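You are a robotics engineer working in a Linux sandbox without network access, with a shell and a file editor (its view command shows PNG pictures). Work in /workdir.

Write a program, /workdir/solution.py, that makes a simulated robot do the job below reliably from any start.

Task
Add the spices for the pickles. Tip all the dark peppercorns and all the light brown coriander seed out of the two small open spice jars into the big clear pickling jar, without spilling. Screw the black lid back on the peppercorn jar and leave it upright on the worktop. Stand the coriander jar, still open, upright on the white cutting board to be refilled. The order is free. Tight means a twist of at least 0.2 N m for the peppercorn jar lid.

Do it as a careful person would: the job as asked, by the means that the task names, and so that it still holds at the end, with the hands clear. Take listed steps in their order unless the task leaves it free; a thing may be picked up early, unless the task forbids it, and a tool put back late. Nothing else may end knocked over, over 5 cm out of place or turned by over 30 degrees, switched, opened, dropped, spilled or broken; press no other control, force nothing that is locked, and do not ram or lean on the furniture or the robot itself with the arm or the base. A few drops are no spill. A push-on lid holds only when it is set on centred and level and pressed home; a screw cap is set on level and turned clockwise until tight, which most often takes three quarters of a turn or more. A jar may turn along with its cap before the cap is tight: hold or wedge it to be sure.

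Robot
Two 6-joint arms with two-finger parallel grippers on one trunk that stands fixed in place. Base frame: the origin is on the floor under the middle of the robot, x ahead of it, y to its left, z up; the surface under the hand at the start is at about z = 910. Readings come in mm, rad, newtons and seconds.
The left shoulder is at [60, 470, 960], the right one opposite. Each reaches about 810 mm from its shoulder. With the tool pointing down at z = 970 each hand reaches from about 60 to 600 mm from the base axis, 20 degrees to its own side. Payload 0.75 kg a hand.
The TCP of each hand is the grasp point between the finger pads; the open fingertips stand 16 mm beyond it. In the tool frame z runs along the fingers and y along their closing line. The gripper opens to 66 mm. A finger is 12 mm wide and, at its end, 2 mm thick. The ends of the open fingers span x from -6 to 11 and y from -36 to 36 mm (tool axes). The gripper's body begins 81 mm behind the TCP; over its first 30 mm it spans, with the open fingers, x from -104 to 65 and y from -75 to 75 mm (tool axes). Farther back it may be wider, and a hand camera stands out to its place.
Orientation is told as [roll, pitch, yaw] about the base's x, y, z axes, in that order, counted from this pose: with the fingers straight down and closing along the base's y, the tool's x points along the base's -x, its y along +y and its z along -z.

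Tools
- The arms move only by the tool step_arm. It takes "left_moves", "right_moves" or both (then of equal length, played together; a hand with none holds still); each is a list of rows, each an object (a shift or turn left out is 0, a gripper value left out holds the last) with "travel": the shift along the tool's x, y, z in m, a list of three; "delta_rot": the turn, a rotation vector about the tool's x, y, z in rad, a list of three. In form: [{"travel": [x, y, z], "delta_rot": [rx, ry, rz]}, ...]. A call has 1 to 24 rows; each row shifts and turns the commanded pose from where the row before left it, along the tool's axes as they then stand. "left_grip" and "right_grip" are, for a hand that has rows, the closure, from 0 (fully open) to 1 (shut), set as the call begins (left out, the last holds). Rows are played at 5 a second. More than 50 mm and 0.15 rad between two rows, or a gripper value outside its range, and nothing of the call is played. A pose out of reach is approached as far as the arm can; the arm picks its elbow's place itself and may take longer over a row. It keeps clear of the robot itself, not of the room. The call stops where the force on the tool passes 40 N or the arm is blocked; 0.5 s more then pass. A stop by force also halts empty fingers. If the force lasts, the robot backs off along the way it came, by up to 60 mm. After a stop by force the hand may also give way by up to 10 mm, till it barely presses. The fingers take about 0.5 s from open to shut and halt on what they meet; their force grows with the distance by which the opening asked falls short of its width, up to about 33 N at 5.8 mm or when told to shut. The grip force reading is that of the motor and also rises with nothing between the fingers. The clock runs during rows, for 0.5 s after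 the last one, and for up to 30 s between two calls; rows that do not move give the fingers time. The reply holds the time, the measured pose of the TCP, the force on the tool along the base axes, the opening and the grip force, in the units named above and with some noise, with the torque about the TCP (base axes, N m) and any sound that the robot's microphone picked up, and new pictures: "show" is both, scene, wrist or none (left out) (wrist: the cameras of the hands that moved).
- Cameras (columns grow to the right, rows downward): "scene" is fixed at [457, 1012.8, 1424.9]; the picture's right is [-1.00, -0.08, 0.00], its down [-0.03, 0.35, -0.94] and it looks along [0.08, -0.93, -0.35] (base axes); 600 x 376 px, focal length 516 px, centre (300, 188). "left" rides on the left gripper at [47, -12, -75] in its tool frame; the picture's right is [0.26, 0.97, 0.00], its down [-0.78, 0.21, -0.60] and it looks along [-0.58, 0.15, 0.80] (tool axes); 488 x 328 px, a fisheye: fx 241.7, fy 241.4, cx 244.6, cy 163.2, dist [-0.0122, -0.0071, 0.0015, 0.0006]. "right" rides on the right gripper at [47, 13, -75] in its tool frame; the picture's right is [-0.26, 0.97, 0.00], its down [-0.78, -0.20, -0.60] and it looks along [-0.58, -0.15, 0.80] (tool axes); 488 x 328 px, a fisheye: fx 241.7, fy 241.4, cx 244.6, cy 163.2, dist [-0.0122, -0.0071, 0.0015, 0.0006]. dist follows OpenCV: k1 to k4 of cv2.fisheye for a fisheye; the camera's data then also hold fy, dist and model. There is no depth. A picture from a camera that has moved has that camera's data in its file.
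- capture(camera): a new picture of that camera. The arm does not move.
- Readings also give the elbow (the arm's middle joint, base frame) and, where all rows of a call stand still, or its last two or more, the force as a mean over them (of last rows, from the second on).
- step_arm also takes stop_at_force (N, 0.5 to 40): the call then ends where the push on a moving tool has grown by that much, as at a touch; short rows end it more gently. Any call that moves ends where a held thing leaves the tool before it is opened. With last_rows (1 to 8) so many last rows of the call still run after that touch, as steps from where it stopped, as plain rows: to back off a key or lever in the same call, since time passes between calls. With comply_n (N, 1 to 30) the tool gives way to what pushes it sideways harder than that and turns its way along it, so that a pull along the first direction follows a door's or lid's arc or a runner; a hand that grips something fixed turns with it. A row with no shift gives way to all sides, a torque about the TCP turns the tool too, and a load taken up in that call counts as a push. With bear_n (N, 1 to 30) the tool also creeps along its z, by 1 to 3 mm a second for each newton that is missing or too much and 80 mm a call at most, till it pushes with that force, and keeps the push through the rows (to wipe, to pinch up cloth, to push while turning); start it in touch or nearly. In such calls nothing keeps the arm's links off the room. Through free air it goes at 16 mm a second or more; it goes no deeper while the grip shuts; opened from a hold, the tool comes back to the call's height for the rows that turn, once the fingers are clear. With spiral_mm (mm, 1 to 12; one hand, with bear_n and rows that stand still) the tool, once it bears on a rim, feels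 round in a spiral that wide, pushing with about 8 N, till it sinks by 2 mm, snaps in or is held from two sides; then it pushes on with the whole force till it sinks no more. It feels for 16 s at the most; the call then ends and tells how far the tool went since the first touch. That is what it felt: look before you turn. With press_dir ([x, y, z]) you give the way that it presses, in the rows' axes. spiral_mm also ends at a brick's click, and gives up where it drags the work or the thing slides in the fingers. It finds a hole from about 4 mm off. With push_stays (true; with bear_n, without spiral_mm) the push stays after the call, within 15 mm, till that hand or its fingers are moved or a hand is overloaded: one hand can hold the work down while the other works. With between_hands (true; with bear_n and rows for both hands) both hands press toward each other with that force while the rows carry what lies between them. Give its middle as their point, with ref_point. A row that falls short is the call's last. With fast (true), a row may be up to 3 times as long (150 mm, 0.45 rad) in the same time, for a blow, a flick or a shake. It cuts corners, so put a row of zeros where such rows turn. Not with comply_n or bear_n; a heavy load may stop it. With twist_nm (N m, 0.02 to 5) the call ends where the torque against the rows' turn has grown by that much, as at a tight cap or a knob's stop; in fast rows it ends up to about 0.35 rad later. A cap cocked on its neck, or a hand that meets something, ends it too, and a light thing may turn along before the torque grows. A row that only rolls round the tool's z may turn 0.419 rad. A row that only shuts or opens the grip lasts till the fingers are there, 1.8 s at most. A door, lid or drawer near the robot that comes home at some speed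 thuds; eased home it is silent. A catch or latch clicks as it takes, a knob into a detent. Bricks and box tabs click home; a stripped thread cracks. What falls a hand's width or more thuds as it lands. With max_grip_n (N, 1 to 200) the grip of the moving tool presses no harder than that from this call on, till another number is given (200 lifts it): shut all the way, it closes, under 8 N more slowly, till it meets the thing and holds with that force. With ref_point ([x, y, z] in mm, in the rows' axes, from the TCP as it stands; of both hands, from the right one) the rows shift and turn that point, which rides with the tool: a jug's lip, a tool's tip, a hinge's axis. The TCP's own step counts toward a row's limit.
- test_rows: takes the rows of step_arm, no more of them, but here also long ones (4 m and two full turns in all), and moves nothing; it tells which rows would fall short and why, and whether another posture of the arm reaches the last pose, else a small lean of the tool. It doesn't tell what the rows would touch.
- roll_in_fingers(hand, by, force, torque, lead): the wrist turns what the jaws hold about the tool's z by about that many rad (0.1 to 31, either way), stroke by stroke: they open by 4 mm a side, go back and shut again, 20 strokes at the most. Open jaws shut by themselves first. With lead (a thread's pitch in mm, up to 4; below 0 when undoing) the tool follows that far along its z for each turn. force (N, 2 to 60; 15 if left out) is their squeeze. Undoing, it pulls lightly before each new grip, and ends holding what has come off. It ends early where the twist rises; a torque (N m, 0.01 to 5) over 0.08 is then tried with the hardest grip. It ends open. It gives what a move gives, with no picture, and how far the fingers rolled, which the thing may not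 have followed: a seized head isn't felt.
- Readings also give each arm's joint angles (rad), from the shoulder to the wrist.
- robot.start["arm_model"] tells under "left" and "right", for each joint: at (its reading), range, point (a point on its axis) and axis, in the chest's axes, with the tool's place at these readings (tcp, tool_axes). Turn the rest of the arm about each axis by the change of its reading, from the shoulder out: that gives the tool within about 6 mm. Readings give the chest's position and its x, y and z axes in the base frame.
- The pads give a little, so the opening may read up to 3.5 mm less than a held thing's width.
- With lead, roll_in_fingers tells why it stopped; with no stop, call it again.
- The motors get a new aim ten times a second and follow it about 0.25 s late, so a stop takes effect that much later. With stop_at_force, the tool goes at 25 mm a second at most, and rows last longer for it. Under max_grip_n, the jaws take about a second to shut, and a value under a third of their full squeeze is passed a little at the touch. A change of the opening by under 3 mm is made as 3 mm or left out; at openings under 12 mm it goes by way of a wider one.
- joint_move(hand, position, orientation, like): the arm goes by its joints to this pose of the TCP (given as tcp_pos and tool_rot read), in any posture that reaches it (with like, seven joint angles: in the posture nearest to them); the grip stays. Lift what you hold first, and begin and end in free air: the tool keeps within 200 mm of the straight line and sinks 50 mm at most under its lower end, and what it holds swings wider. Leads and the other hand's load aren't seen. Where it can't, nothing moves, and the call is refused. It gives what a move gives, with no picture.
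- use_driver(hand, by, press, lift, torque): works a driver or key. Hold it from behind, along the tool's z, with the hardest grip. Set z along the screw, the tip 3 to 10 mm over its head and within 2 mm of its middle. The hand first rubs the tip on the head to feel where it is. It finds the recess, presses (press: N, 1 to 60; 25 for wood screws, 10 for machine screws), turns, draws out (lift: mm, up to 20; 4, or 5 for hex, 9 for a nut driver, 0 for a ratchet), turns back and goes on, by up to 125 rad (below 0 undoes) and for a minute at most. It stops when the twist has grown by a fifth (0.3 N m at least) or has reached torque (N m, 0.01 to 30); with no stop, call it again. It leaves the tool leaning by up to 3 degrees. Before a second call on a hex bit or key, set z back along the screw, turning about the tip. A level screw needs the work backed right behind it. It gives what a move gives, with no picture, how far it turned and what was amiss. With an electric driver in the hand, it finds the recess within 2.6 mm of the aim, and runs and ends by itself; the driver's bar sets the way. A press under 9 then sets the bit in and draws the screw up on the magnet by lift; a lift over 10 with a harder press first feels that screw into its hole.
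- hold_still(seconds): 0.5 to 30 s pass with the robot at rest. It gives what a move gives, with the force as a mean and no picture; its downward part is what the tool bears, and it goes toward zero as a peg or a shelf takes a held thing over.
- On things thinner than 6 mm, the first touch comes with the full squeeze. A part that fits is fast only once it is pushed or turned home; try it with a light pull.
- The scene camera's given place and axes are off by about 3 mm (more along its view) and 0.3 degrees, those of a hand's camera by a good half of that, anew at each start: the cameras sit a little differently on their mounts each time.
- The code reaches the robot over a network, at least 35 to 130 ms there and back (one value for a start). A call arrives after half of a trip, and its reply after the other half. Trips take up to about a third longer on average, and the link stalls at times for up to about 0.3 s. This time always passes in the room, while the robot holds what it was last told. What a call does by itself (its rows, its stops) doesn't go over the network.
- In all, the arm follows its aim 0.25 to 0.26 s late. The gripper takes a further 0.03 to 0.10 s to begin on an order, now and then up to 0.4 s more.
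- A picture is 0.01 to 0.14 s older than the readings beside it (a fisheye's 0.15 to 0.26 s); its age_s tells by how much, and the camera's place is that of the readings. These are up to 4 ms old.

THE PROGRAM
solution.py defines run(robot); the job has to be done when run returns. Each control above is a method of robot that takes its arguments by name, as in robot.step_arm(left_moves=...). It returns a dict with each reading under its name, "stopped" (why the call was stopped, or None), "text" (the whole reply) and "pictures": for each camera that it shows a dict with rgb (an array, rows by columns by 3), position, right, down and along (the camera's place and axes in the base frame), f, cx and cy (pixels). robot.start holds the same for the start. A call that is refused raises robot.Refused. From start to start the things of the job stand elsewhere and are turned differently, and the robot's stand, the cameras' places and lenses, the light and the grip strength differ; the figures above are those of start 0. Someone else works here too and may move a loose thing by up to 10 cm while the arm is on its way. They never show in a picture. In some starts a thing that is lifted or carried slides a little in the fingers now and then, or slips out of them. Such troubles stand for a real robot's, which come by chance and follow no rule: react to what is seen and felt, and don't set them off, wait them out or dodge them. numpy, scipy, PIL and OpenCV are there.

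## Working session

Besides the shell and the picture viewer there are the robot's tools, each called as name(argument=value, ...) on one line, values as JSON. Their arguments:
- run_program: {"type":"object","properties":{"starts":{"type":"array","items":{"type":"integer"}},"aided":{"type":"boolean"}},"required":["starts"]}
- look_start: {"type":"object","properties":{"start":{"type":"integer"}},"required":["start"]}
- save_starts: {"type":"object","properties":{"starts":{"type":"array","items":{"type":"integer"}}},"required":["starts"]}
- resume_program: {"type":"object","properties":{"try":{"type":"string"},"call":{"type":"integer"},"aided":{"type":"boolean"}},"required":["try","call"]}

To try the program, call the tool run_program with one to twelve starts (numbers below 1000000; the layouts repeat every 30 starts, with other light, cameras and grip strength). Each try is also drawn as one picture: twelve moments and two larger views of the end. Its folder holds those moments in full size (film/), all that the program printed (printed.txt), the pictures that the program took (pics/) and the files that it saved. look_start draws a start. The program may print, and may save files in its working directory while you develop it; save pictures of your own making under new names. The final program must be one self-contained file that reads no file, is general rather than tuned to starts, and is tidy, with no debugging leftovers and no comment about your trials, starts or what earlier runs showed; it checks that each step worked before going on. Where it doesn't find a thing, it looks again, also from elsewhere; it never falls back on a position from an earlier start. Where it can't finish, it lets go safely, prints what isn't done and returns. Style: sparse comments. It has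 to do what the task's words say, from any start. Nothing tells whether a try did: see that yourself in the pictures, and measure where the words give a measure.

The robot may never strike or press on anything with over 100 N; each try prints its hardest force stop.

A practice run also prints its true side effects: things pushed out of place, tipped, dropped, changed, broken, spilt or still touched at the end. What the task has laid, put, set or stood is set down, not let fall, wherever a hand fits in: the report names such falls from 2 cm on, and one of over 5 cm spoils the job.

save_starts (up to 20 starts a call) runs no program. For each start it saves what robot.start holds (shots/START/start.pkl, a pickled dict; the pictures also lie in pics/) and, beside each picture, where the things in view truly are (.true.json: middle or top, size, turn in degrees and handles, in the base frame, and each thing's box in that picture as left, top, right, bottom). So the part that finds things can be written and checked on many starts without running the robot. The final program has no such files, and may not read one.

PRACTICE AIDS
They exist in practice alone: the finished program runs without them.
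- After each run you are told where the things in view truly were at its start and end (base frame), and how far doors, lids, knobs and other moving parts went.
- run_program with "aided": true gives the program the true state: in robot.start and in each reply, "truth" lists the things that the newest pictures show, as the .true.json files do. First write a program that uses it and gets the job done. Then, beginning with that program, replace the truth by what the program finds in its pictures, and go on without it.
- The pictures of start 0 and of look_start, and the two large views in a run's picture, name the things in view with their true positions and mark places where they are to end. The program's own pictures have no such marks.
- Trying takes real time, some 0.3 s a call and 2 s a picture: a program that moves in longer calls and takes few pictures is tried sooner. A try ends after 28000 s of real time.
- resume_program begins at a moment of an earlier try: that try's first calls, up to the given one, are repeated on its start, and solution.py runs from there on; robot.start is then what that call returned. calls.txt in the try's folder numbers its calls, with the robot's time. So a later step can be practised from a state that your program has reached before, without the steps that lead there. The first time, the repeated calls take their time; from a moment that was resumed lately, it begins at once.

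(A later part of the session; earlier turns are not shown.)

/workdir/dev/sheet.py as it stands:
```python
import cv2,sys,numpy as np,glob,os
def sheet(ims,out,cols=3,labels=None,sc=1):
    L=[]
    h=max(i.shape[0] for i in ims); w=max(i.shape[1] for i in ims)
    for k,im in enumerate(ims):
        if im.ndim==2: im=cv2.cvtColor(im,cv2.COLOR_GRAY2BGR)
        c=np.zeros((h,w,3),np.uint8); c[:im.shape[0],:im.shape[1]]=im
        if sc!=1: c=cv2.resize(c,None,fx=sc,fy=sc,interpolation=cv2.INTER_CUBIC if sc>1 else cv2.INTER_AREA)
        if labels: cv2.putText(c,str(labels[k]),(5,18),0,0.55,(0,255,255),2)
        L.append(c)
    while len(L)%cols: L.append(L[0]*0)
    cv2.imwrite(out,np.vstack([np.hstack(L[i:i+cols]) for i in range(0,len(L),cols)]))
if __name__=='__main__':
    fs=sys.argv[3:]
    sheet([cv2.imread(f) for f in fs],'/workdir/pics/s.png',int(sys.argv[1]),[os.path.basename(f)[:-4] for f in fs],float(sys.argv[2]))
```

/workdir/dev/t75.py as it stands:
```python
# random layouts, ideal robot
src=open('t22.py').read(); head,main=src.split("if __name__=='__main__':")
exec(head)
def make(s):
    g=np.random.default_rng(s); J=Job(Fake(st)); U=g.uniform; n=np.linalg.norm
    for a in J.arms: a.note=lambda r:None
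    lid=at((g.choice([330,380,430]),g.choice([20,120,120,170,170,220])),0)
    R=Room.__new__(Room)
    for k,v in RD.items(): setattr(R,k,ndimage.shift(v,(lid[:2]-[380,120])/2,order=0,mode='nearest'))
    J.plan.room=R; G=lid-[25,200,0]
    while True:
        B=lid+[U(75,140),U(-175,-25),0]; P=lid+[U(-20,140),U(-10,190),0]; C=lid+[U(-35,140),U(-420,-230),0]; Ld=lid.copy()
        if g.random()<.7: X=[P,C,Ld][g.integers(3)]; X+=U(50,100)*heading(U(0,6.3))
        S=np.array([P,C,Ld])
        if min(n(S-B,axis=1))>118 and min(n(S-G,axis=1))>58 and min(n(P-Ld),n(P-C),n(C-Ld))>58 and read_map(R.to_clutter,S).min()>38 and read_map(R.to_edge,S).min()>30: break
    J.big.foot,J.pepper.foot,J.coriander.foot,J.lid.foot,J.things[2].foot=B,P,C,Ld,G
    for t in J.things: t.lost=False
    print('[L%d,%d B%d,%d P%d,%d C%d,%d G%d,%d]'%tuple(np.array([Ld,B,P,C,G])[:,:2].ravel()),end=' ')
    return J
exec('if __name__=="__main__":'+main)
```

```bash
cd /workdir/dev && export OMP_NUM_THREADS=1 && cat build.sh && ./build.sh trace.py && wc -l ../solution.py && (nohup python t75.py $(seq 0 249) > r0.txt 2>&1 &) ; (cd /workdir/dev; export OMP_NUM_THREADS=1; nohup python t75.py $(seq 250 499) > r1.txt 2>&1 &) ; sleep 1; cat trace.py devwrap.py | head -120
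```

```text
#!/bin/bash
cd /workdir/dev
cat src/[a-y]_*.py $1 devwrap.py > ../solution.py && python3 -m py_compile ../solution.py
1659 ../solution.py


TRUE={'black lid':'peppercorn jar lid','green lid':'coriander jar lid','neck':'peppercorn jar','capped jar':'peppercorn jar'}
_J=[None]
def _truth(name):
    for n,k,r in _J[0].robot.log[::-1]:
        for t in r.get('truth',[]) or []:
            if t['name']==TRUE.get(name,name): return t
def _at(): r=_J[0].robot; return '%d %.0fs'%(len(r.log)-1,r.log[-1][2]['t'])
def _nm(a): return a.name if hasattr(a,'name') else (np.round(a[:3,3]) if getattr(a,'shape',0)==(4,4) else a if isinstance(a,(np.ndarray,float,int)) and np.size(a)<4 else '')
def _wrap(cls,name,post=None,pre=False):
    f=getattr(cls,name)
    def g(s,*a,**k):
        if cls is Job: _J[0]=s
        if pre: dbg(_at(),'>',name,*[_nm(x) for x in a])
        b=getattr(a[0],'held',None) if a else None
        r=f(s,*a,**k)
        if post: post(s,a,k,r,b)
        return r
    setattr(cls,name,g)
def _search(s,a,k,r,b):
    t=_truth(a[0].name); dbg(_at(),'   search',a[0].name,len(a[1]),a[2].shape[0],'%.2f'%r[0],r[1],'LYING' if r[2][2]<.5 else '','err',(r[1]+a[0].height/2*r[2])[:2]-t['centre'][:2] if t else None,'tilt %s'%t['tilt'] if t and t['tilt'] else '')
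def _refit(s,a,k,r,b):
    arm=a[0]; T=arm.tool(a[1].angles)@arm.held; t=_truth(arm.load.name); d=difference(arm.held,b)
    dbg(_at(),'   refit',arm.load.name,'%.2f'%arm.load.standing.score([a[1]],T[:3,3],T[:3,2],tinted=False)[0],'foot',d[:3],'%.1f'%(d[4]/DEG),'err',apply(T,arm.load.height/2*UP)-t['centre'],'tilt %.0f/%s'%(math.acos(min(1,T[2,2]))/DEG,t['tilt']),'w',arm.width)
def _feel(s,a,k,r,b):
    if r or 'twist_nm' in k or 'bear_n' in k or s.reply.get('sound'): dbg(_at(),'   FEEL',s.name,k.get('spiral_mm',''),(s.reply['stopped'] or '')[:90],[l for l in s.reply['text'].split('\n') if l.startswith('heard')],'F',s.reply[s.name+'_wrist_force'],'Mz',s.reply['left_ft_torque'][2],s.reply['right_ft_torque'][2],'tcp',s.tool()[:3,3],'roll %.0f'%(s.angles[5]/DEG))
def _settle(s,a,k,r,b):
    d=difference(s.tool(),s.tool(s.goal))
    dbg(_at(),'   settled',a[0] if a else 1.5,'%.1f'%np.linalg.norm(d[:3]),'%.1f'%(np.linalg.norm(d[3:])/DEG))
for n in('inspect','take','put','pour','seat','screw','park','cap','empty','survey','stand_on_board','release'): _wrap(Job,n,pre=True)
_wrap(Job,'search',_search); _wrap(Job,'refit',_refit); _wrap(Arm,'feel',_feel); _wrap(Arm,'settle',_settle)
def _glance(s,a,k,r,b):
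    t=_truth(a[1].name)
    dbg(_at(),'   glance',a[1].name,*(('REFUSED',) if r is None else (r-a[1].foot,'err',(r+a[1].height/2*a[1].axis)[:2]-t['centre'][:2])))
_wrap(Job,'glance',_glance); _wrap(Job,'stand_up',pre=True)
_pin=pinpoint
def pinpoint(view,foot,marks,spans,pull=0.):
    r=_pin(view,foot,marks,spans,pull); t=_truth('neck' if marks is NECK_RING else 'black lid')
    dbg(_at(),'   pin','ring' if marks is NECK_RING else 'top' if marks is LID_TOP else 'lid','%.2f'%r[1],r[0]-foot,'err',r[0][:2]-t['centre'][:2],'z %.0f t %s'%(t['centre'][2],t['tilt']))
    return r
_seeds=seeds_seen
def seeds_seen(a,v):
    r=_seeds(a,v); dbg(_at(),'   seeds %.2f'%r); return r
_print=print
def print(*a,**k):
    if 'file' not in k and _J[0]: dbg(_at(),'PRINT',*a)
    _print(*a,**k)


import pickle, traceback
class Recorder:
    def __init__(s, robot):
        s.r = robot; s.Refused = robot.Refused; s.old = []
        if 'REPLAY' in globals() and REPLAY:
            s.old = pickle.load(open(f'/workdir/runs/{REPLAY[0]}/log.pkl', 'rb'))[:REPLAY[1] + 1]
        s.start = s.old[0][2] if s.old else robot.start
        s.log = [('start', {}, dict(s.start))]
    def __getattr__(s, n):
        f = getattr(s.r, n)
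        def g(**k):
            if len(s.log) < len(s.old):
                assert s.old[len(s.log)][0] == n and list(s.old[len(s.log)][1]) == list(k), (len(s.log), n, list(k))
                r = s.old[len(s.log)][2]
            else:
                if s.log[-1][2]['t'] > globals().get('LIMIT', 1100): raise RuntimeError('dev time limit')
                r = f(**k)
            s.log.append((n, k, dict(r))); return r
        return g
_F = None
def dbg(*a):
    global _F
    if _F is None: _F = open('dbg.txt', 'w')
    with np.printoptions(precision=1, suppress=True, linewidth=200):
        print(*a, file=_F, flush=True)
_run = run
def run(robot):
    global _F
    _F = None
    r = Recorder(robot)
    try: _run(r)
    except Exception as e: print('EXC',repr(e)); dbg(' < '.join(f'{f.name}:{f.lineno}' for f in traceback.extract_tb(e.__traceback__)[::-1] if f.name!='g'),repr(e))
    finally: pickle.dump(r.log, open('log.pkl', 'wb'))
```

run_program(starts=[165,233,175,176,178,180,181,184,185,186,188,190], aided=true)

```text
start 165: the program ran to its end; ended at 501 s after 268 calls; force stops 0; side effects: none; picture: runs/030_start165/film.png
truly, at the start (base frame, mm): peppercorn jar middle [391.0, 227.0, 956.0], turned 88.0 degrees; pickling jar middle [448.0, -10.0, 1005.0], turned -3.0 degrees; coriander jar middle [387.0, -139.0, 956.0], turned -51.0 degrees; cutting board top [649.0, -360.0, 920.0], turned -90.0 degrees; kitchen scale tare button middle [574.0, 565.0, 929.0], slid to -0.0 (shut 0.0, open 2.0); pickling cucumber middle [560.0, -337.0, 934.0], turned -132.0 degrees; pickling cucumber middle [536.0, -239.0, 935.0], turned -112.0 degrees; jar lid middle [600.0, 340.0, 916.0], turned -90.0 degrees; top drawer middle [459.0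, 428.0, 784.0], slid to 0.0 (shut 0.0, open 475.0); pickling cucumber middle [567.0, -255.0, 934.0], turned -113.0 degrees; peppercorn jar lid middle [330.0, 120.0, 917.0], turned -90.0 degrees; cutting board middle [649.0, -379.0, 915.0], turned -89.0 degrees; pickling cucumber middle [661.0, -361.0, 935.0], turned -174.0 degrees
truly, at the end (base frame, mm): peppercorn jar middle [342.0, 203.0, 956.0], turned 85.0 degrees; pickling jar middle [448.0, -10.0, 1005.0], turned -3.0 degrees; coriander jar middle [578.0, -476.0, 966.0], turned -67.0 degrees; cutting board top [649.0, -360.0, 920.0], turned -90.0 degrees; peppercorn jar lid middle [342.0, 203.0, 999.0], turned 120.0 degrees; pickling cucumber middle [560.0, -337.0, 934.0], turned -132.0 degrees; pickling cucumber middle [536.0, -239.0, 935.0], turned -112.0 degrees; jar lid middle [600.0, 340.0, 916.0], turned -90.0 degrees; top drawer middle [459.0, 428.0, 784.0], slid to 0.0 (shut 0.0, open 475.0); cutting board middle [649.0, -379.0, 915.0], turned -89.0 degrees; pickling cucumber middle [661.0, -361.0, 935.0], turned -174.0 degrees; pickling cucumber middle [659.0, -313.0, 936.0], turned 173.0 degrees
truly, parts that move: kitchen scale tare button slides from 0 (shut) to 2 (open) mm: -0 at the start, -0 to -0 on the way, -0 at the end; top drawer slides from 0 (shut) to 475 (open) mm: 0 at the start, 0 to 0 on the way, 0 at the end; cancel button slides from 0 (shut) to 2 (open) mm: -0 at the start, -0 to -0 on the way, -0 at the end; browning dial turns from 0 (shut) to 250 (open) degrees: 0 at the start, 0 to 0 on the way, 0 at the end
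All done.

start 233: the program ran to its end; ended at 682 s after 355 calls; force stops 0; side effects: none; picture: runs/030_start233/film.png
truly, at the start (base frame, mm): peppercorn jar middle [377.0, 297.0, 956.0], turned 136.0 degrees; pickling jar middle [500.0, 172.0, 1005.0], turned 78.0 degrees; coriander jar middle [517.0, 58.0, 956.0], turned -84.0 degrees; cutting board top [699.0, -260.0, 920.0], turned -90.0 degrees; peppercorn jar lid middle [380.0, 220.0, 917.0], turned -90.0 degrees; jar lid middle [650.0, 440.0, 916.0], turned -90.0 degrees; top drawer middle [509.0, 528.0, 784.0], slid to 0.0 (shut 0.0, open 475.0); pickling cucumber middle [610.0, -237.0, 934.0], turned -132.0 degrees
truly, at the end (base frame, mm): peppercorn jar middle [330.0, 226.0, 956.0], turned 101.0 degrees; pickling jar middle [500.0, 172.0, 1005.0], turned 78.0 degrees; coriander jar middle [655.0, -353.0, 966.0], turned -84.0 degrees; cutting board top [699.0, -260.0, 920.0], turned -90.0 degrees; peppercorn jar lid middle [330.0, 226.0, 999.0], turned -25.0 degrees; jar lid middle [650.0, 440.0, 916.0], turned -90.0 degrees; pickling cucumber middle [610.0, -237.0, 934.0], turned -132.0 degrees
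truly, parts that move: top drawer slides from 0 (shut) to 475 (open) mm: 0 at the start, 0 to 0 on the way, 0 at the end; kitchen scale tare button slides from 0 (shut) to 2 (open) mm: -0 at the start, -0 to -0 on the way, -0 at the end; second drawer slides from 0 (shut) to 475 (open) mm: 0 at the start, 0 to 0 on the way, 0 at the end
Trouble: the coriander jar has been moved
All done.

start 175: the program ran to its end; ended at 497 s after 274 calls; force stops 0; side effects: none; picture: runs/030_start175/film.png
truly, at the start (base frame, mm): peppercorn jar middle [434.0, 288.0, 956.0], turned 169.0 degrees; pickling jar middle [505.0, 40.0, 1005.0], turned 71.0 degrees; coriander jar middle [415.0, -228.0, 956.0], turned -26.0 degrees; cutting board top [699.0, -360.0, 920.0], turned -90.0 degrees; pickling cucumber middle [610.0, -337.0, 934.0], turned -132.0 degrees; pickling cucumber middle [586.0, -239.0, 935.0], turned -112.0 degrees; top drawer middle [509.0, 428.0, 784.0], slid to 0.0 (shut 0.0, open 475.0); peppercorn jar lid middle [380.0, 120.0, 917.0], turned -90.0 degrees; jar lid middle [650.0, 340.0, 916.0], turned -90.0 degrees; pickling cucumber middle [617.0, -255.0, 934.0], turned -113.0 degrees
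truly, at the end (base frame, mm): peppercorn jar middle [328.0, 230.0, 956.0], turned 158.0 degrees; pickling jar middle [505.0, 40.0, 1005.0], turned 71.0 degrees; coriander jar middle [652.0, -463.0, 966.0], turned -27.0 degrees; cutting board top [699.0, -360.0, 920.0], turned -90.0 degrees; peppercorn jar lid middle [328.0, 230.0, 999.0], turned -86.0 degrees; pickling cucumber middle [610.0, -337.0, 934.0], turned -132.0 degrees; pickling cucumber middle [586.0, -239.0, 935.0], turned -112.0 degrees; pickling cucumber middle [617.0, -255.0, 934.0], turned -113.0 degrees; jar lid middle [650.0, 340.0, 916.0], turned -90.0 degrees
truly, parts that move: top drawer slides from 0 (shut) to 475 (open) mm: 0 at the start, 0 to 0 on the way, 0 at the end; kitchen scale tare button slides from 0 (shut) to 2 (open) mm: -0 at the start, -0 to -0 on the way, -0 at the end; browning dial turns from 0 (shut) to 250 (open) degrees: 0 at the start, 0 to 0 on the way, 0 at the end; second drawer slides from 0 (shut) to 475 (open) mm: 0 at the start, 0 to 0 on the way, 0 at the end
All done.

start 176: the program ran to its end; ended at 751 s after 382 calls; force stops 8, the hardest at 49 N; side effects: none; picture: runs/030_start176/film.png
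truly, at the start (base frame, mm): peppercorn jar middle [316.0, 126.0, 956.0], turned 77.0 degrees; pickling jar middle [451.0, -8.0, 1005.0], turned 97.0 degrees; coriander jar middle [378.0, -310.0, 956.0], turned -160.0 degrees; cutting board top [649.0, -460.0, 920.0], turned -90.0 degrees; pickling cucumber middle [560.0, -437.0, 934.0], turned -132.0 degrees; pickling cucumber middle [536.0, -339.0, 935.0], turned -112.0 degrees; kitchen scale tare button middle [574.0, 465.0, 929.0], slid to -0.0 (shut 0.0, open 2.0); pickling cucumber middle [567.0, -355.0, 934.0], turned -113.0 degrees; coriander jar lid middle [305.0, -180.0, 917.0], turned -90.0 degrees; cutting board middle [649.0, -479.0, 915.0], turned -89.0 degrees; pickling cucumber middle [661.0, -461.0, 935.0], turned -174.0 degrees; pickling cucumber middle [659.0, -413.0, 936.0], turned 173.0 degrees; kitchen scale middle [660.0, 520.0, 919.0], turned -90.0 degrees; pickling cucumber middle [673.0, -375.0, 936.0], turned 166.0 degrees; jar lid middle [600.0, 240.0, 916.0], turned -90.0 degrees
truly, at the end (base frame, mm): peppercorn jar middle [347.0, 205.0, 956.0], turned 87.0 degrees; pickling jar middle [451.0, -8.0, 1005.0], turned 97.0 degrees; coriander jar middle [617.0, -561.0, 966.0], turned -154.0 degrees; cutting board top [649.0, -460.0, 920.0], turned -90.0 degrees; peppercorn jar lid middle [347.0, 205.0, 999.0], turned -178.0 degrees; pickling cucumber middle [560.0, -437.0, 934.0], turned -132.0 degrees; pickling cucumber middle [536.0, -339.0, 935.0], turned -112.0 degrees; pickling cucumber middle [567.0, -355.0, 934.0], turned -113.0 degrees; kitchen scale tare button middle [574.0, 465.0, 929.0], slid to -0.0 (shut 0.0, open 2.0); coriander jar lid middle [305.0, -180.0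, 917.0], turned -90.0 degrees; cutting board middle [649.0, -479.0, 915.0], turned -89.0 degrees; pickling cucumber middle [661.0, -461.0, 935.0], turned -174.0 degrees; pickling cucumber middle [659.0, -413.0, 936.0], turned 173.0 degrees; pickling cucumber middle [673.0, -375.0, 936.0], turned 166.0 degrees; kitchen scale middle [660.0, 520.0, 919.0], turned -90.0 degrees
truly, parts that move: kitchen scale tare button slides from 0 (shut) to 2 (open) mm: -0 at the start, -0 to -0 on the way, -0 at the end; top drawer slides from 0 (shut) to 475 (open) mm: 0 at the start, 0 to 0 on the way, 0 at the end; cancel button slides from 0 (shut) to 2 (open) mm: -0 at the start, -0 to -0 on the way, -0 at the end
Trouble: stopped in row 3 (left hand): the force on the tool passed its limit at 43 N (the readings are from after the stop); the commanded pose is now the measured one
Trouble: stopped in row 3 (left hand): the force on the tool passed its limit at 44 N (the readings are from after the stop); the commanded pose is now the measured one
Trouble: stopped in row 3 (left hand): the force on the tool passed its limit at 43 N (the readings are from after the stop); the commanded pose is now the measured one
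Trouble: stopped in row 3 (left hand): the force on the tool passed its limit at 46 N (the readings are from after the stop); the commanded pose is now the measured one
Trouble: stopped in row 3 (left hand): the force on the tool passed its limit at 43 N (the readings are from after the stop); the commanded pose is now the measured one
Trouble: stopped in row 3 (left hand): the force on the tool passed its limit at 44 N (the readings are from after the stop); the commanded pose is now the measured one
Trouble: stopped in row 3 (left hand): the force on the tool passed its limit at 41 N (the readings are from after the stop); the commanded pose is now the measured one
Trouble: stopped in row 3 (left hand): the force on the tool passed its limit at 49 N (the readings are from after the stop); the commanded pose is now the measured one
Trouble: the peppercorn jar has been moved
All done.

start 178: the program ran to its end; ended at 618 s after 321 calls; force stops 0; side effects: none; picture: runs/030_start178/film.png
truly, at the start (base frame, mm): peppercorn jar middle [414.0, 299.0, 956.0], turned -157.0 degrees; pickling jar middle [502.0, 119.0, 1005.0], turned -176.0 degrees; coriander jar middle [488.0, -35.0, 956.0], turned 64.0 degrees; cutting board top [699.0, -260.0, 920.0], turned -90.0 degrees; peppercorn jar lid middle [380.0, 220.0, 917.0], turned -90.0 degrees; jar lid middle [650.0, 440.0, 916.0], turned -90.0 degrees; top drawer middle [509.0, 528.0, 784.0], slid to 0.0 (shut 0.0, open 475.0); pickling cucumber middle [610.0, -237.0, 934.0], turned -132.0 degrees
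truly, at the end (base frame, mm): peppercorn jar middle [313.0, 106.0, 956.0], turned -174.0 degrees; pickling jar middle [502.0, 119.0, 1005.0], turned -176.0 degrees; coriander jar middle [651.0, -361.0, 966.0], turned -26.0 degrees; cutting board top [699.0, -260.0, 920.0], turned -90.0 degrees; peppercorn jar lid middle [313.0, 106.0, 999.0], turned -63.0 degrees; jar lid middle [650.0, 440.0, 916.0], turned -90.0 degrees; top drawer middle [509.0, 528.0, 784.0], slid to 0.0 (shut 0.0, open 475.0); pickling cucumber middle [610.0, -237.0, 934.0], turned -132.0 degrees
truly, parts that move: top drawer slides from 0 (shut) to 475 (open) mm: 0 at the start, 0 to 0 on the way, 0 at the end; kitchen scale tare button slides from 0 (shut) to 2 (open) mm: -0 at the start, -0 to -0 on the way, -0 at the end; second drawer slides from 0 (shut) to 475 (open) mm: 0 at the start, 0 to 0 on the way, 0 at the end
Trouble: the coriander jar has slipped out of the fingers
All done.

start 180: the program ran to its end; ended at 550 s after 287 calls; force stops 0; side effects: none; picture: runs/030_start180/film.png
truly, at the start (base frame, mm): peppercorn jar middle [492.0, 271.0, 956.0], turned 98.0 degrees; pickling jar middle [494.0, 95.0, 1005.0], turned -160.0 degrees; coriander jar middle [398.0, -175.0, 956.0], turned -99.0 degrees; cutting board top [699.0, -310.0, 920.0], turned -90.0 degrees; peppercorn jar lid middle [380.0, 170.0, 917.0], turned -90.0 degrees; pickling cucumber middle [610.0, -287.0, 934.0], turned -132.0 degrees; top drawer middle [509.0, 478.0, 784.0], slid to 0.0 (shut 0.0, open 475.0); jar lid middle [650.0, 390.0, 916.0], turned -90.0 degrees
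truly, at the end (base frame, mm): peppercorn jar middle [307.0, 102.0, 956.0], turned 40.0 degrees; pickling jar middle [494.0, 95.0, 1005.0], turned -160.0 degrees; coriander jar middle [642.0, -414.0, 966.0], turned -120.0 degrees; cutting board top [699.0, -310.0, 920.0], turned -90.0 degrees; peppercorn jar lid middle [307.0, 102.0, 999.0], turned -43.0 degrees; pickling cucumber middle [610.0, -287.0, 934.0], turned -132.0 degrees; top drawer middle [509.0, 478.0, 784.0], slid to 0.0 (shut 0.0, open 475.0); jar lid middle [650.0, 390.0, 916.0], turned -90.0 degrees
truly, parts that move: top drawer slides from 0 (shut) to 475 (open) mm: 0 at the start, 0 to 0 on the way, 0 at the end; kitchen scale tare button slides from 0 (shut) to 2 (open) mm: -0 at the start, -0 to -0 on the way, -0 at the end; browning dial turns from 0 (shut) to 250 (open) degrees: 0 at the start, 0 to 0 on the way, 0 at the end; cancel button slides from 0 (shut) to 2 (open) mm: -0 at the start, -0 to -0 on the way, -0 at the end; second drawer slides from 0 (shut) to 475 (open) mm: 0 at the start, 0 to 0 on the way, 0 at the end
All done.

start 181: the program ran to its end; ended at 559 s after 291 calls; force stops 0; side effects: none; picture: runs/030_start181/film.png
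truly, at the start (base frame, mm): peppercorn jar middle [438.0, 269.0, 956.0], turned 65.0 degrees; pickling jar middle [408.0, 15.0, 1005.0], turned -177.0 degrees; coriander jar middle [374.0, -153.0, 956.0], turned 25.0 degrees; cutting board top [649.0, -360.0, 920.0], turned -90.0 degrees; pickling cucumber middle [560.0, -337.0, 934.0], turned -132.0 degrees; kitchen scale tare button middle [574.0, 565.0, 929.0], slid to -0.0 (shut 0.0, open 2.0); pickling cucumber middle [536.0, -239.0, 935.0], turned -112.0 degrees; jar lid middle [600.0, 340.0, 916.0], turned -90.0 degrees; pickling cucumber middle [567.0, -255.0, 934.0], turned -113.0 degrees; peppercorn jar lid middle [330.0, 120.0, 917.0], turned -90.0 degrees; cutting board middle [649.0, -379.0, 915.0], turned -89.0 degrees; pickling cucumber middle [661.0, -361.0, 935.0], turned -174.0 degrees
truly, at the end (base frame, mm): peppercorn jar middle [348.0, 165.0, 956.0], turned 49.0 degrees; pickling jar middle [408.0, 15.0, 1005.0], turned -177.0 degrees; coriander jar middle [607.0, -464.0, 966.0], turned 24.0 degrees; cutting board top [649.0, -360.0, 920.0], turned -90.0 degrees; peppercorn jar lid middle [348.0, 165.0, 999.0], turned -157.0 degrees; pickling cucumber middle [560.0, -337.0, 934.0], turned -132.0 degrees; kitchen scale tare button middle [574.0, 565.0, 929.0], slid to -0.0 (shut 0.0, open 2.0); pickling cucumber middle [536.0, -239.0, 935.0], turned -112.0 degrees; pickling cucumber middle [567.0, -255.0, 934.0], turned -113.0 degrees; jar lid middle [600.0, 340.0, 916.0], turned -90.0 degrees; cutting board middle [649.0, -379.0, 915.0], turned -90.0 degrees; pickling cucumber middle [661.0, -361.0, 935.0], turned -174.0 degrees; pickling cucumber middle [659.0, -313.0, 936.0],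 turned 173.0 degrees
truly, parts that move: kitchen scale tare button slides from 0 (shut) to 2 (open) mm: -0 at the start, -0 to -0 on the way, -0 at the end; top drawer slides from 0 (shut) to 475 (open) mm: 0 at the start, 0 to 0 on the way, 0 at the end; browning dial turns from 0 (shut) to 250 (open) degrees: 0 at the start, 0 to 0 on the way, 0 at the end; cancel button slides from 0 (shut) to 2 (open) mm: -0 at the start, -0 to -0 on the way, -0 at the end
Trouble: the peppercorn jar has been moved
All done.

start 184: the program ran to its end; ended at 489 s after 267 calls; force stops 0; side effects: none; picture: runs/030_start184/film.png
truly, at the start (base frame, mm): peppercorn jar middle [490.0, 182.0, 956.0], turned 95.0 degrees; pickling jar middle [516.0, 13.0, 1005.0], turned -91.0 degrees; coriander jar middle [437.0, -204.0, 956.0], turned -53.0 degrees; cutting board top [749.0, -310.0, 920.0], turned -90.0 degrees; peppercorn jar lid middle [430.0, 170.0, 917.0], turned -90.0 degrees
truly, at the end (base frame, mm): peppercorn jar middle [359.0, 99.0, 956.0], turned 63.0 degrees; pickling jar middle [516.0, 13.0, 1005.0], turned -91.0 degrees; coriander jar middle [716.0, -405.0, 966.0], turned -62.0 degrees; cutting board top [749.0, -310.0, 920.0], turned -90.0 degrees; peppercorn jar lid middle [359.0, 99.0, 999.0], turned -139.0 degrees
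truly, parts that move: cancel button slides from 0 (shut) to 2 (open) mm: -0 at the start, -0 to -0 on the way, -0 at the end; browning dial turns from 0 (shut) to 250 (open) degrees: 0 at the start, 0 to 0 on the way, 0 at the end; kitchen scale tare button slides from 0 (shut) to 2 (open) mm: -0 at the start, -0 to -0 on the way, -0 at the end; top drawer slides from 0 (shut) to 475 (open) mm: 0 at the start, 0 to 0 on the way, 0 at the end; second drawer slides from 0 (shut) to 475 (open) mm: 0 at the start, 0 to 0 on the way, 0 at the end
All done.

start 185: the program ran to its end; ended at 570 s after 309 calls; force stops 0; side effects: none; picture: runs/030_start185/film.png
truly, at the start (base frame, mm): peppercorn jar middle [500.0, 226.0, 956.0], turned 37.0 degrees; pickling jar middle [519.0, 62.0, 1005.0], turned 91.0 degrees; cutting board top [749.0, -260.0, 920.0], turned -90.0 degrees; peppercorn jar lid middle [430.0, 220.0, 917.0], turned -90.0 degrees
truly, at the end (base frame, mm): peppercorn jar middle [359.0, 180.0, 956.0], turned 31.0 degrees; pickling jar middle [519.0, 62.0, 1005.0], turned 91.0 degrees; coriander jar middle [681.0, -367.0, 966.0], turned 18.0 degrees; cutting board top [749.0, -260.0, 920.0], turned -90.0 degrees; peppercorn jar lid middle [359.0, 180.0, 999.0], turned -136.0 degrees
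truly, parts that move: kitchen scale tare button slides from 0 (shut) to 2 (open) mm: -0 at the start, -0 to -0 on the way, -0 at the end; top drawer slides from 0 (shut) to 475 (open) mm: 0 at the start, 0 to 0 on the way, 0 at the end; second drawer slides from 0 (shut) to 475 (open) mm: 0 at the start, 0 to 0 on the way, 0 at the end
Trouble: the peppercorn jar has been moved
All done.

start 186: the program ran to its end; ended at 541 s after 299 calls; force stops 0; side effects: none; picture: runs/030_start186/film.png
truly, at the start (base frame, mm): peppercorn jar middle [445.0, 140.0, 956.0], turned -60.0 degrees; pickling jar middle [550.0, -64.0, 1005.0], turned -169.0 degrees; coriander jar middle [540.0, -268.0, 956.0], turned -39.0 degrees; cutting board top [749.0, -460.0, 920.0], turned -90.0 degrees; coriander jar lid middle [405.0, -180.0, 917.0], turned -90.0 degrees; pickling cucumber middle [636.0, -339.0, 935.0], turned -112.0 degrees; pickling cucumber middle [660.0, -437.0, 934.0], turned -132.0 degrees; pickling cucumber middle [667.0, -355.0, 934.0], turned -113.0 degrees
truly, at the end (base frame, mm): peppercorn jar middle [383.0, 150.0, 956.0], turned -61.0 degrees; pickling jar middle [550.0, -64.0, 1005.0], turned -169.0 degrees; coriander jar middle [722.0, -567.0, 966.0], turned -4.0 degrees; cutting board top [749.0, -460.0, 920.0], turned -90.0 degrees; peppercorn jar lid middle [383.0, 150.0, 999.0], turned 150.0 degrees; coriander jar lid middle [405.0, -180.0, 917.0], turned -90.0 degrees; pickling cucumber middle [636.0, -339.0, 935.0], turned -112.0 degrees; pickling cucumber middle [660.0, -437.0, 934.0], turned -132.0 degrees; pickling cucumber middle [667.0, -355.0, 934.0], turned -113.0 degrees
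truly, parts that move: kitchen scale tare button slides from 0 (shut) to 2 (open) mm: -0 at the start, -0 to -0 on the way, -0 at the end; browning dial turns from 0 (shut) to 250 (open) degrees: 0 at the start, 0 to 0 on the way, 0 at the end; top drawer slides from 0 (shut) to 475 (open) mm: 0 at the start, 0 to 0 on the way, 0 at the end; second drawer slides from 0 (shut) to 475 (open) mm: 0 at the start, 0 to 0 on the way, 0 at the end
All done.

start 188: the program ran to its end; ended at 715 s after 355 calls; force stops 0; side effects: none; picture: runs/030_start188/film.png
truly, at the start (base frame, mm): peppercorn jar middle [435.0, 218.0, 956.0], turned -70.0 degrees; pickling jar middle [420.0, 54.0, 1005.0], turned -177.0 degrees; coriander jar middle [377.0, -95.0, 956.0], turned 158.0 degrees; cutting board top [649.0, -260.0, 920.0], turned -90.0 degrees; peppercorn jar lid middle [330.0, 220.0, 917.0], turned -90.0 degrees; jar lid middle [600.0, 440.0, 916.0], turned -90.0 degrees; kitchen scale tare button middle [574.0, 665.0, 929.0], slid to -0.0 (shut 0.0, open 2.0); pickling cucumber middle [560.0, -237.0, 934.0], turned -132.0 degrees
truly, at the end (base frame, mm): peppercorn jar middle [305.0, 196.0, 956.0], turned 100.0 degrees; pickling jar middle [420.0, 54.0, 1005.0], turned -177.0 degrees; coriander jar middle [580.0, -368.0, 966.0], turned 129.0 degrees; cutting board top [649.0, -260.0, 920.0], turned -90.0 degrees; peppercorn jar lid middle [305.0, 196.0, 999.0], turned -127.0 degrees; jar lid middle [600.0, 440.0, 916.0], turned -90.0 degrees; pickling cucumber middle [560.0, -237.0, 934.0], turned -132.0 degrees
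truly, parts that move: kitchen scale tare button slides from 0 (shut) to 2 (open) mm: -0 at the start, -0 to -0 on the way, -0 at the end; wall cupboard light button slides from 0 (shut) to 2 (open) mm: -0 at the start, -0 to -0 on the way, -0 at the end; top drawer slides from 0 (shut) to 475 (open) mm: 0 at the start, 0 to 0 on the way, 0 at the end; second drawer slides from 0 (shut) to 475 (open) mm: 0 at the start, 0 to 0 on the way, 0 at the end
Trouble: stopped in row 5 (left hand): the held thing left the tool; the commanded pose is now the measured one
Trouble: the peppercorn jar has fallen over
All done.

start 190: the program ran to its end; ended at 624 s after 328 calls; force stops 0; side effects: none; picture: runs/030_start190/film.png
truly, at the start (base frame, mm): peppercorn jar middle [547.0, 301.0, 956.0], turned -65.0 degrees; pickling jar middle [558.0, 56.0, 1005.0], turned -86.0 degrees; coriander jar middle [452.0, -210.0, 956.0], turned 138.0 degrees; cutting board top [749.0, -360.0, 920.0], turned -90.0 degrees; peppercorn jar lid middle [430.0, 120.0, 917.0], turned -90.0 degrees; pickling cucumber middle [660.0, -337.0, 934.0], turned -132.0 degrees
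truly, at the end (base frame, mm): peppercorn jar middle [377.0, 32.0, 956.0], turned -87.0 degrees; pickling jar middle [558.0, 56.0, 1005.0], turned -85.0 degrees; coriander jar middle [693.0, -468.0, 966.0], turned 139.0 degrees; cutting board top [749.0, -360.0, 920.0], turned -90.0 degrees; pickling cucumber middle [660.0, -337.0, 934.0], turned -132.0 degrees
truly, parts that move: kitchen scale tare button slides from 0 (shut) to 2 (open) mm: -0 at the start, -0 to -0 on the way, -0 at the end; cancel button slides from 0 (shut) to 2 (open) mm: -0 at the start, -0 to -0 on the way, -0 at the end; browning dial turns from 0 (shut) to 250 (open) degrees: 0 at the start, 0 to 0 on the way, 0 at the end; top drawer slides from 0 (shut) to 475 (open) mm: 0 at the start, 0 to 0 on the way, 0 at the end
All done.
```

```bash
cd /workdir && grep -n "" runs/030_start176/dbg.txt | cut -c1-230 | sed -n 30,150p
```

```text
30:73 185s > stand_on_board
31:73 185s > put right [ 616. -568.  920.]
32:76 197s    refit coriander jar 0.16 foot [ 1.1  0.  -7.5] 4.0 err [ 0.2 -5.8  2.6] tilt 4/4 w 43.0
33:78 199s    settled 1.5 1.3 0.3
34:82 205s    glance coriander jar [ 0.7 -0.7  0. ] err [-0.3 -7.7]
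35:82 205s > empty peppercorn jar
36:82 205s > take left peppercorn jar 
37:82 205s > park right
38:84 212s > inspect left peppercorn jar
39:86 216s    search peppercorn jar 1 12 0.32 [318.1 124.9 910. ]  err [ 2.1 -1.1] 
40:89 224s    settled 2.5 0.7 0.2
41:90 225s    glance peppercorn jar [0. 0. 0.] err [ 2.1 -1.1]
42:93 228s    settled 1.5 0.6 0.5
43:94 229s    glance peppercorn jar [0. 0. 0.] err [ 2.1 -1.1]
44:96 232s > pour left right
45:96 232s > inspect right pickling jar 
46:98 237s    search pickling jar 1 6 0.31 [455.8  -8.5 910. ]  err [ 4.8 -0.5] 
47:98 237s    search pickling jar 1 110 0.31 [455.8  -8.5 910. ]  err [ 4.8 -0.5] 
48:104 252s    settled 3 0.7 0.3
49:105 252s    refit peppercorn jar 0.30 foot [ 0.   0.  -4.5] 0.0 err [ 1.6 -0.8  0.6] tilt 61/61 w 44.1
50:106 253s    search pickling jar 1 6 0.26 [455.8  -8.4 910. ]  err [ 4.8 -0.4] 
51:106 253s    search pickling jar 1 110 0.26 [455.8  -8.4 910. ]  err [ 4.8 -0.4] 
52:109 257s    settled 3 2.3 0.2
53:117 274s    refit peppercorn jar 0.27 foot [-1.1  0.  -0.4] -2.5 err [ 2.6 -2.3  0.6] tilt 152/154 w 43.3
54:121 281s    seeds 0.00
55:121 281s > park right
56:122 286s > cap
57:122 286s > put left [344. 136. 910.]
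58:125 297s    refit peppercorn jar 0.27 foot [ 0.  0. -2.] 0.0 err [ 2.9 -2.1  2.3] tilt 1/2 w 42.4
59:127 299s    settled 1.5 1.4 0.3
60:131 305s    glance peppercorn jar [0.5 0.9 0. ] err [ 0.5 -1.1]
61:131 305s > take left black lid 
62:131 305s > park right
63:131 305s > inspect left black lid
64:134 312s    search black lid 1 12 0.60 [333.1  17.1 910. ]  err [ 3.1 -2.9] 
65:139 321s    settled 2.5 1.9 0.2
66:140 322s    pin lid 0.79 [-1.8 -0.8  2. ] err [ 1.8 -2.8] z 917 t 0
67:140 322s    glance black lid [-1.3  0.1  2. ] err [ 1.8 -2.8]
68:144 328s    settled 1.5 0.7 0.2
69:145 328s    pin lid 0.88 [-0.   1.2  5. ] err [ 2.1 -1.7] z 917 t 0
70:145 328s    glance black lid [-1.   1.2  5. ] err [ 2.1 -1.7]
71:147 331s > put left [440. 184. 910.]
72:150 345s    pin lid 0.44 [1.3 0.  0.5] err [ 4.3 -1.7] z 958 t 1
73:150 345s    refit black lid 0.33 foot [ 0.4 -0.  -0.3] 0.0 err [ 2.9 -1.9  5.3] tilt 1/1 w 39.3
74:153 349s    FEEL left  stopped in row 3 (left hand): the force on the tool passed its limit at 43 N (the readings [] F [-4.2, 2.6, 0.1] Mz 0.07 0.03 tcp [443.2 190.  948. ] roll -109
75:153 349s PRINT Trouble: stopped in row 3 (left hand): the force on the tool passed its limit at 43 N (the readings are from after the stop); the commanded pose is now the measured one
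76:155 351s > release right
77:155 351s > park right
78:155 351s > release left
79:155 351s > put left [440. 184. 910.]
80:157 353s    pin lid 0.45 [ 1.3 -0.1  0. ] err [ 5.  -2.5] z 945 t 1
81:157 353s    refit black lid 0.36 foot [0.3 0.  0.1] 0.0 err [ 3.8 -2.7  5.5] tilt 1/1 w 39.3
82:159 355s    FEEL left  stopped in row 3 (left hand): the force on the tool passed its limit at 44 N (the readings [] F [-5.5, 2.9, -2.1] Mz 0.19 0.0 tcp [441.7 187.9 948.6] roll -109
83:159 355s PRINT Trouble: stopped in row 3 (left hand): the force on the tool passed its limit at 44 N (the readings are from after the stop); the commanded pose is now the measured one
84:159 355s > park left
85:160 360s > cap
86:160 360s > put left [440. 184. 910.]
87:162 371s    pin lid 0.45 [ 1.2  0.5 -0.5] err [ 4.3 -2.2] z 950 t 4
88:162 371s    refit black lid 0.33 foot [-0.5  0.   0.3] 0.0 err [ 3.  -2.4  5.6] tilt 0/4 w 38.9
89:164 374s    FEEL left  stopped in row 3 (left hand): the force on the tool passed its limit at 43 N (the readings [] F [-4.6, 1.6, -0.8] Mz 0.07 0.03 tcp [441.6 188.7 948.3] roll -109
90:164 374s PRINT Trouble: stopped in row 3 (left hand): the force on the tool passed its limit at 43 N (the readings are from after the stop); the commanded pose is now the measured one
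91:166 376s > release right
92:166 376s > park right
93:166 376s > release left
94:166 376s > put left [440. 184. 910.]
95:168 378s    pin lid 0.48 [ 1.2  0.2 -0.5] err [ 4.5 -2.8] z 947 t 4
96:168 378s    refit black lid 0.35 foot [-0.2  0.   0.4] 0.0 err [ 3.3 -3.   4.8] tilt 0/4 w 38.9
97:171 382s    FEEL left  stopped in row 3 (left hand): the force on the tool passed its limit at 46 N (the readings [] F [-5.1, 3.2, -2.3] Mz 0.11 0.01 tcp [441.1 187.7 947.7] roll -108
98:171 382s PRINT Trouble: stopped in row 3 (left hand): the force on the tool passed its limit at 46 N (the readings are from after the stop); the commanded pose is now the measured one
99:171 382s > park left
100:172 387s > cap
101:172 387s > put left [440. 184. 910.]
102:174 397s    pin lid 0.43 [1.2 0.2 0. ] err [ 4.9 -2.2] z 951 t 4
103:174 397s    refit black lid 0.35 foot [-0.  0.  0.] 0.0 err [ 3.5 -2.5  5.5] tilt 1/4 w 38.9
104:176 400s    FEEL left  stopped in row 3 (left hand): the force on the tool passed its limit at 43 N (the readings [] F [-5.2, 3.3, -0.5] Mz 0.09 0.04 tcp [441.1 188.7 947.9] roll -109
105:176 400s PRINT Trouble: stopped in row 3 (left hand): the force on the tool passed its limit at 43 N (the readings are from after the stop); the commanded pose is now the measured one
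106:178 402s > release right
107:178 402s > park right
108:178 402s > release left
109:178 402s > put left [440. 184. 910.]
110:180 404s    pin lid 0.45 [1.2 0.2 0. ] err [ 5.  -2.3] z 947 t 4
111:180 404s    refit black lid 0.35 foot [0. 0. 0.] 0.0 err [ 3.8 -2.5  5.4] tilt 1/4 w 38.9
112:183 408s    FEEL left  stopped in row 3 (left hand): the force on the tool passed its limit at 44 N (the readings [] F [-4.0, 3.2, -0.9] Mz 0.09 -0.01 tcp [440.3 187.5 947.5] roll -108
113:183 408s PRINT Trouble: stopped in row 3 (left hand): the force on the tool passed its limit at 44 N (the readings are from after the stop); the commanded pose is now the measured one
114:183 408s > park left
115:184 413s > cap
116:184 413s > put left [440. 184. 910.]
117:186 424s    pin lid 0.46 [ 1.2  0.4 -0.2] err [ 4.9 -2.3] z 952 t 7
118:186 424s    refit black lid 0.34 foot [-0.3  0.   0.1] 0.0 err [ 3.7 -2.5  5.5] tilt 0/7 w 38.9
119:189 428s    FEEL left  stopped in row 3 (left hand): the force on the tool passed its limit at 41 N (the readings [] F [-5.8, 2.6, -1.3] Mz 0.14 -0.02 tcp [441.1 189.  946.9] roll -109
120:189 428s PRINT Trouble: stopped in row 3 (left hand): the force on the tool passed its limit at 41 N (the readings are from after the stop); the commanded pose is now the measured one
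121:191 430s > release right
122:191 430s > park right
123:191 430s > release left
124:191 430s > put left [440. 184. 910.]
125:193 432s    pin lid 0.41 [ 1.2  0.4 -0.5] err [ 4.3 -2.2] z 947 t 7
126:193 432s    refit black lid 0.34 foot [-0.4  0.   0.4] 0.0 err [ 3.1 -2.5  4.6] tilt 0/7 w 38.9
127:196 435s    FEEL left  stopped in row 3 (left hand): the force on the tool passed its limit at 49 N (the readings [] F [-5.0, 2.4, -1.7] Mz 0.15 0.01 tcp [440.7 188.4 946.5] roll -109
128:196 435s PRINT Trouble: stopped in row 3 (left hand): the force on the tool passed its limit at 49 N (the readings are from after the stop); the commanded pose is now the measured one
129:196 435s > park left
130:197 440s > cap
131:197 440s > put left [440. 184. 910.]
132:199 451s    pin lid 0.44 [1.2 0.2 0.2] err [ 4.5 -2.6] z 952 t 6
133:199 451s    refit black lid 0.34 foot [ 0.1  0.  -0.2] 0.0 err [ 3.3 -2.8  5.3] tilt 0/6 w 38.9
134:204 457s    settled 1.5 2.8 0.7
135:208 463s    pin lid 0.91 [-0.  -0.2  1.2] err [ 2.5 -2.2] z 917 t 0
136:208 463s    glance black lid [ 3.5 -7.2  1.2] err [ 2.5 -2.2]
137:208 463s > take right peppercorn jar 
138:208 463s > park left
139:209 468s > inspect right peppercorn jar
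140:211 474s    search peppercorn jar 1 12 0.12 [341.6 142.8 910. ]  err [ -8.4 -62.2] 
141:213 477s    search peppercorn jar 1 12 0.23 [349.2 123.3 910. ]  err [ -0.8 -81.7] 
142:215 480s    search peppercorn jar 1 12 0.04 [336.3 131.  910. ]  err [-13.7 -74. ] 
143:215 480s    search peppercorn jar 3 112 0.32 [352.1 200.1 910. ]  err [ 2.1 -4.9] 
144:215 480s PRINT Trouble: the peppercorn jar has been moved
145:217 483s > release left
146:217 483s > park left
147:217 483s > release right
148:217 483s > park right
149:218 487s > survey
150:218 487s > park left
```

```bash
cd /workdir/dev && cat lib.py | head -60; cat t58.py; wc -l r0.txt r1.txt; grep -h '!!' r0.txt r1.txt | cut -c1-250
```

```text
import glob,pickle,time,json,os,sys
for _f in sorted(glob.glob('/workdir/dev/src/[a-y]_*.py')): exec(compile(open(_f).read(),_f,'exec'))
from sheet import sheet
np.set_printoptions(linewidth=200,suppress=True,precision=2)
class Fake:
    Refused=ZeroDivisionError
    def __init__(s,st): s.start=st
def load(run,calib=True):
    L=pickle.load(open(f'/workdir/runs/{run}/log.pkl','rb')); st=L[0][2]
    arms=[Arm(Fake(st),h) for h in('left','right')]
    V=[]
    for k,(n,kw,r) in enumerate(L):
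        for a in arms:
            if a.name in r.get('pictures',{}):
                a.note(r); v=View(r['pictures'][a.name],a,a.angles); v.call=k; v.truth=r.get('truth'); v.width=a.width; V.append(v)
    if not run.startswith(('00','010','011','012','013','014','015')): V=V[2:]
    cache=f'/workdir/runs/{run}/cal.pkl'
    if os.path.exists(cache):
        c=pickle.load(open(cache,'rb'))
        for a,(e,w) in zip(arms,c[0]): a.error,a.window=e,w
        for v,T in zip(V,c[1]): v.T=T
        if len(c)>2: L[0][1]['specks']=c[2]
    else:
        L[0][1]['specks']=sp=calibrate(arms,V[:18]); pickle.dump(([(a.error,a.window) for a in arms],[v.T for v in V[:18]],sp),open(cache,'wb'))
    for v in V[18:]: v.T=v.arm.camera(v.angles)
    return L,arms,V
def circ(c,r,n=60):
    t=np.linspace(0,2*np.pi,n); return np.asarray(c)+r*np.c_[np.cos(t),np.sin(t),0*t]
def crop(v,curves,size=400,gamma=0.6,pad=1.3):
    px=[v.project(c) for c in curves]; A=np.vstack(px); c=(A.max(0)+A.min(0))/2; s=size/(pad*(A.max(0)-A.min(0)).max())
    M=np.array([[s,0,size/2-s*c[0]],[0,s,size/2-s*c[1]]]); im=cv2.warpAffine(v.rgb,M,(size,size),flags=cv2.INTER_CUBIC)
    im=(255*(im/255.)**gamma).astype(np.uint8)[...,::-1].copy()
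    for p in px:
        for q in (p*s+M[:,2]): cv2.circle(im,(int(round(q[0])),int(round(q[1]))),1,(0,255,0),-1)
    return im
def truth_of(L,k=None):
    d={}
    for n,kw,r in (L if k is None else L[:k+1]):
        for t in r.get('truth',[]) or []:
            if 'centre' in t: d[t['name']]=t
    return d
STARTS=[3,6,7,9,11,14,17,19,22,23,25,28]

def overlay(v,th,foot,axis=UP,gamma=0.7):
    im=(255*(v.rgb/255.)**gamma).astype(np.uint8)[...,::-1].copy()
    side=unit(np.cross(axis,v.T[:3,3]-foot)); F=np.stack([np.cross(side,axis),side,axis])
    for q in v.project(foot+th.edges[:,:3]@F): cv2.circle(im,(int(round(q[0])),int(round(q[1]))),1,(255,255,0),-1)
    return im
def view(V,k,name=None): return [v for v in V if v.call==k and name in(None,v.arm.name)][0]
def unpack(d):
    class A: window=d['window']; name=d['name']; camera=staticmethod(lambda a:d['T'])
    v=View(d['pic'],A,None); v.__dict__.update({k:d[k] for k in d if k not in('pic','window','name')}); return v
exec(open('lib.py').read())
run=sys.argv[1]; L,arms,V=load(run); a,b=int(sys.argv[2]),int(sys.argv[3])
for k in range(a,b+1):
    n,kw,r=L[k]
    for x in arms: x.note(r)
    T=truth_of(L,k); tt={t['name']:t for t in r.get('truth',[]) or []}
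    print(k,n[:4],{x:(len(v) if 'moves' in x else v) for x,v in kw.items()},*['%s %s w%.0f f%.0f'%(x.name[0],np.round(x.tool()[:3,3],1),x.width,x.squeeze) for x in arms],*['%s %s t%s'%(nm[-3:],tt[nm]['centre'],tt[nm]['tilt']) for nm in('peppercorn jar','peppercorn jar lid') if nm in tt and r.get('pictures')])
  107 r0.txt
   98 r1.txt
  205 total
```

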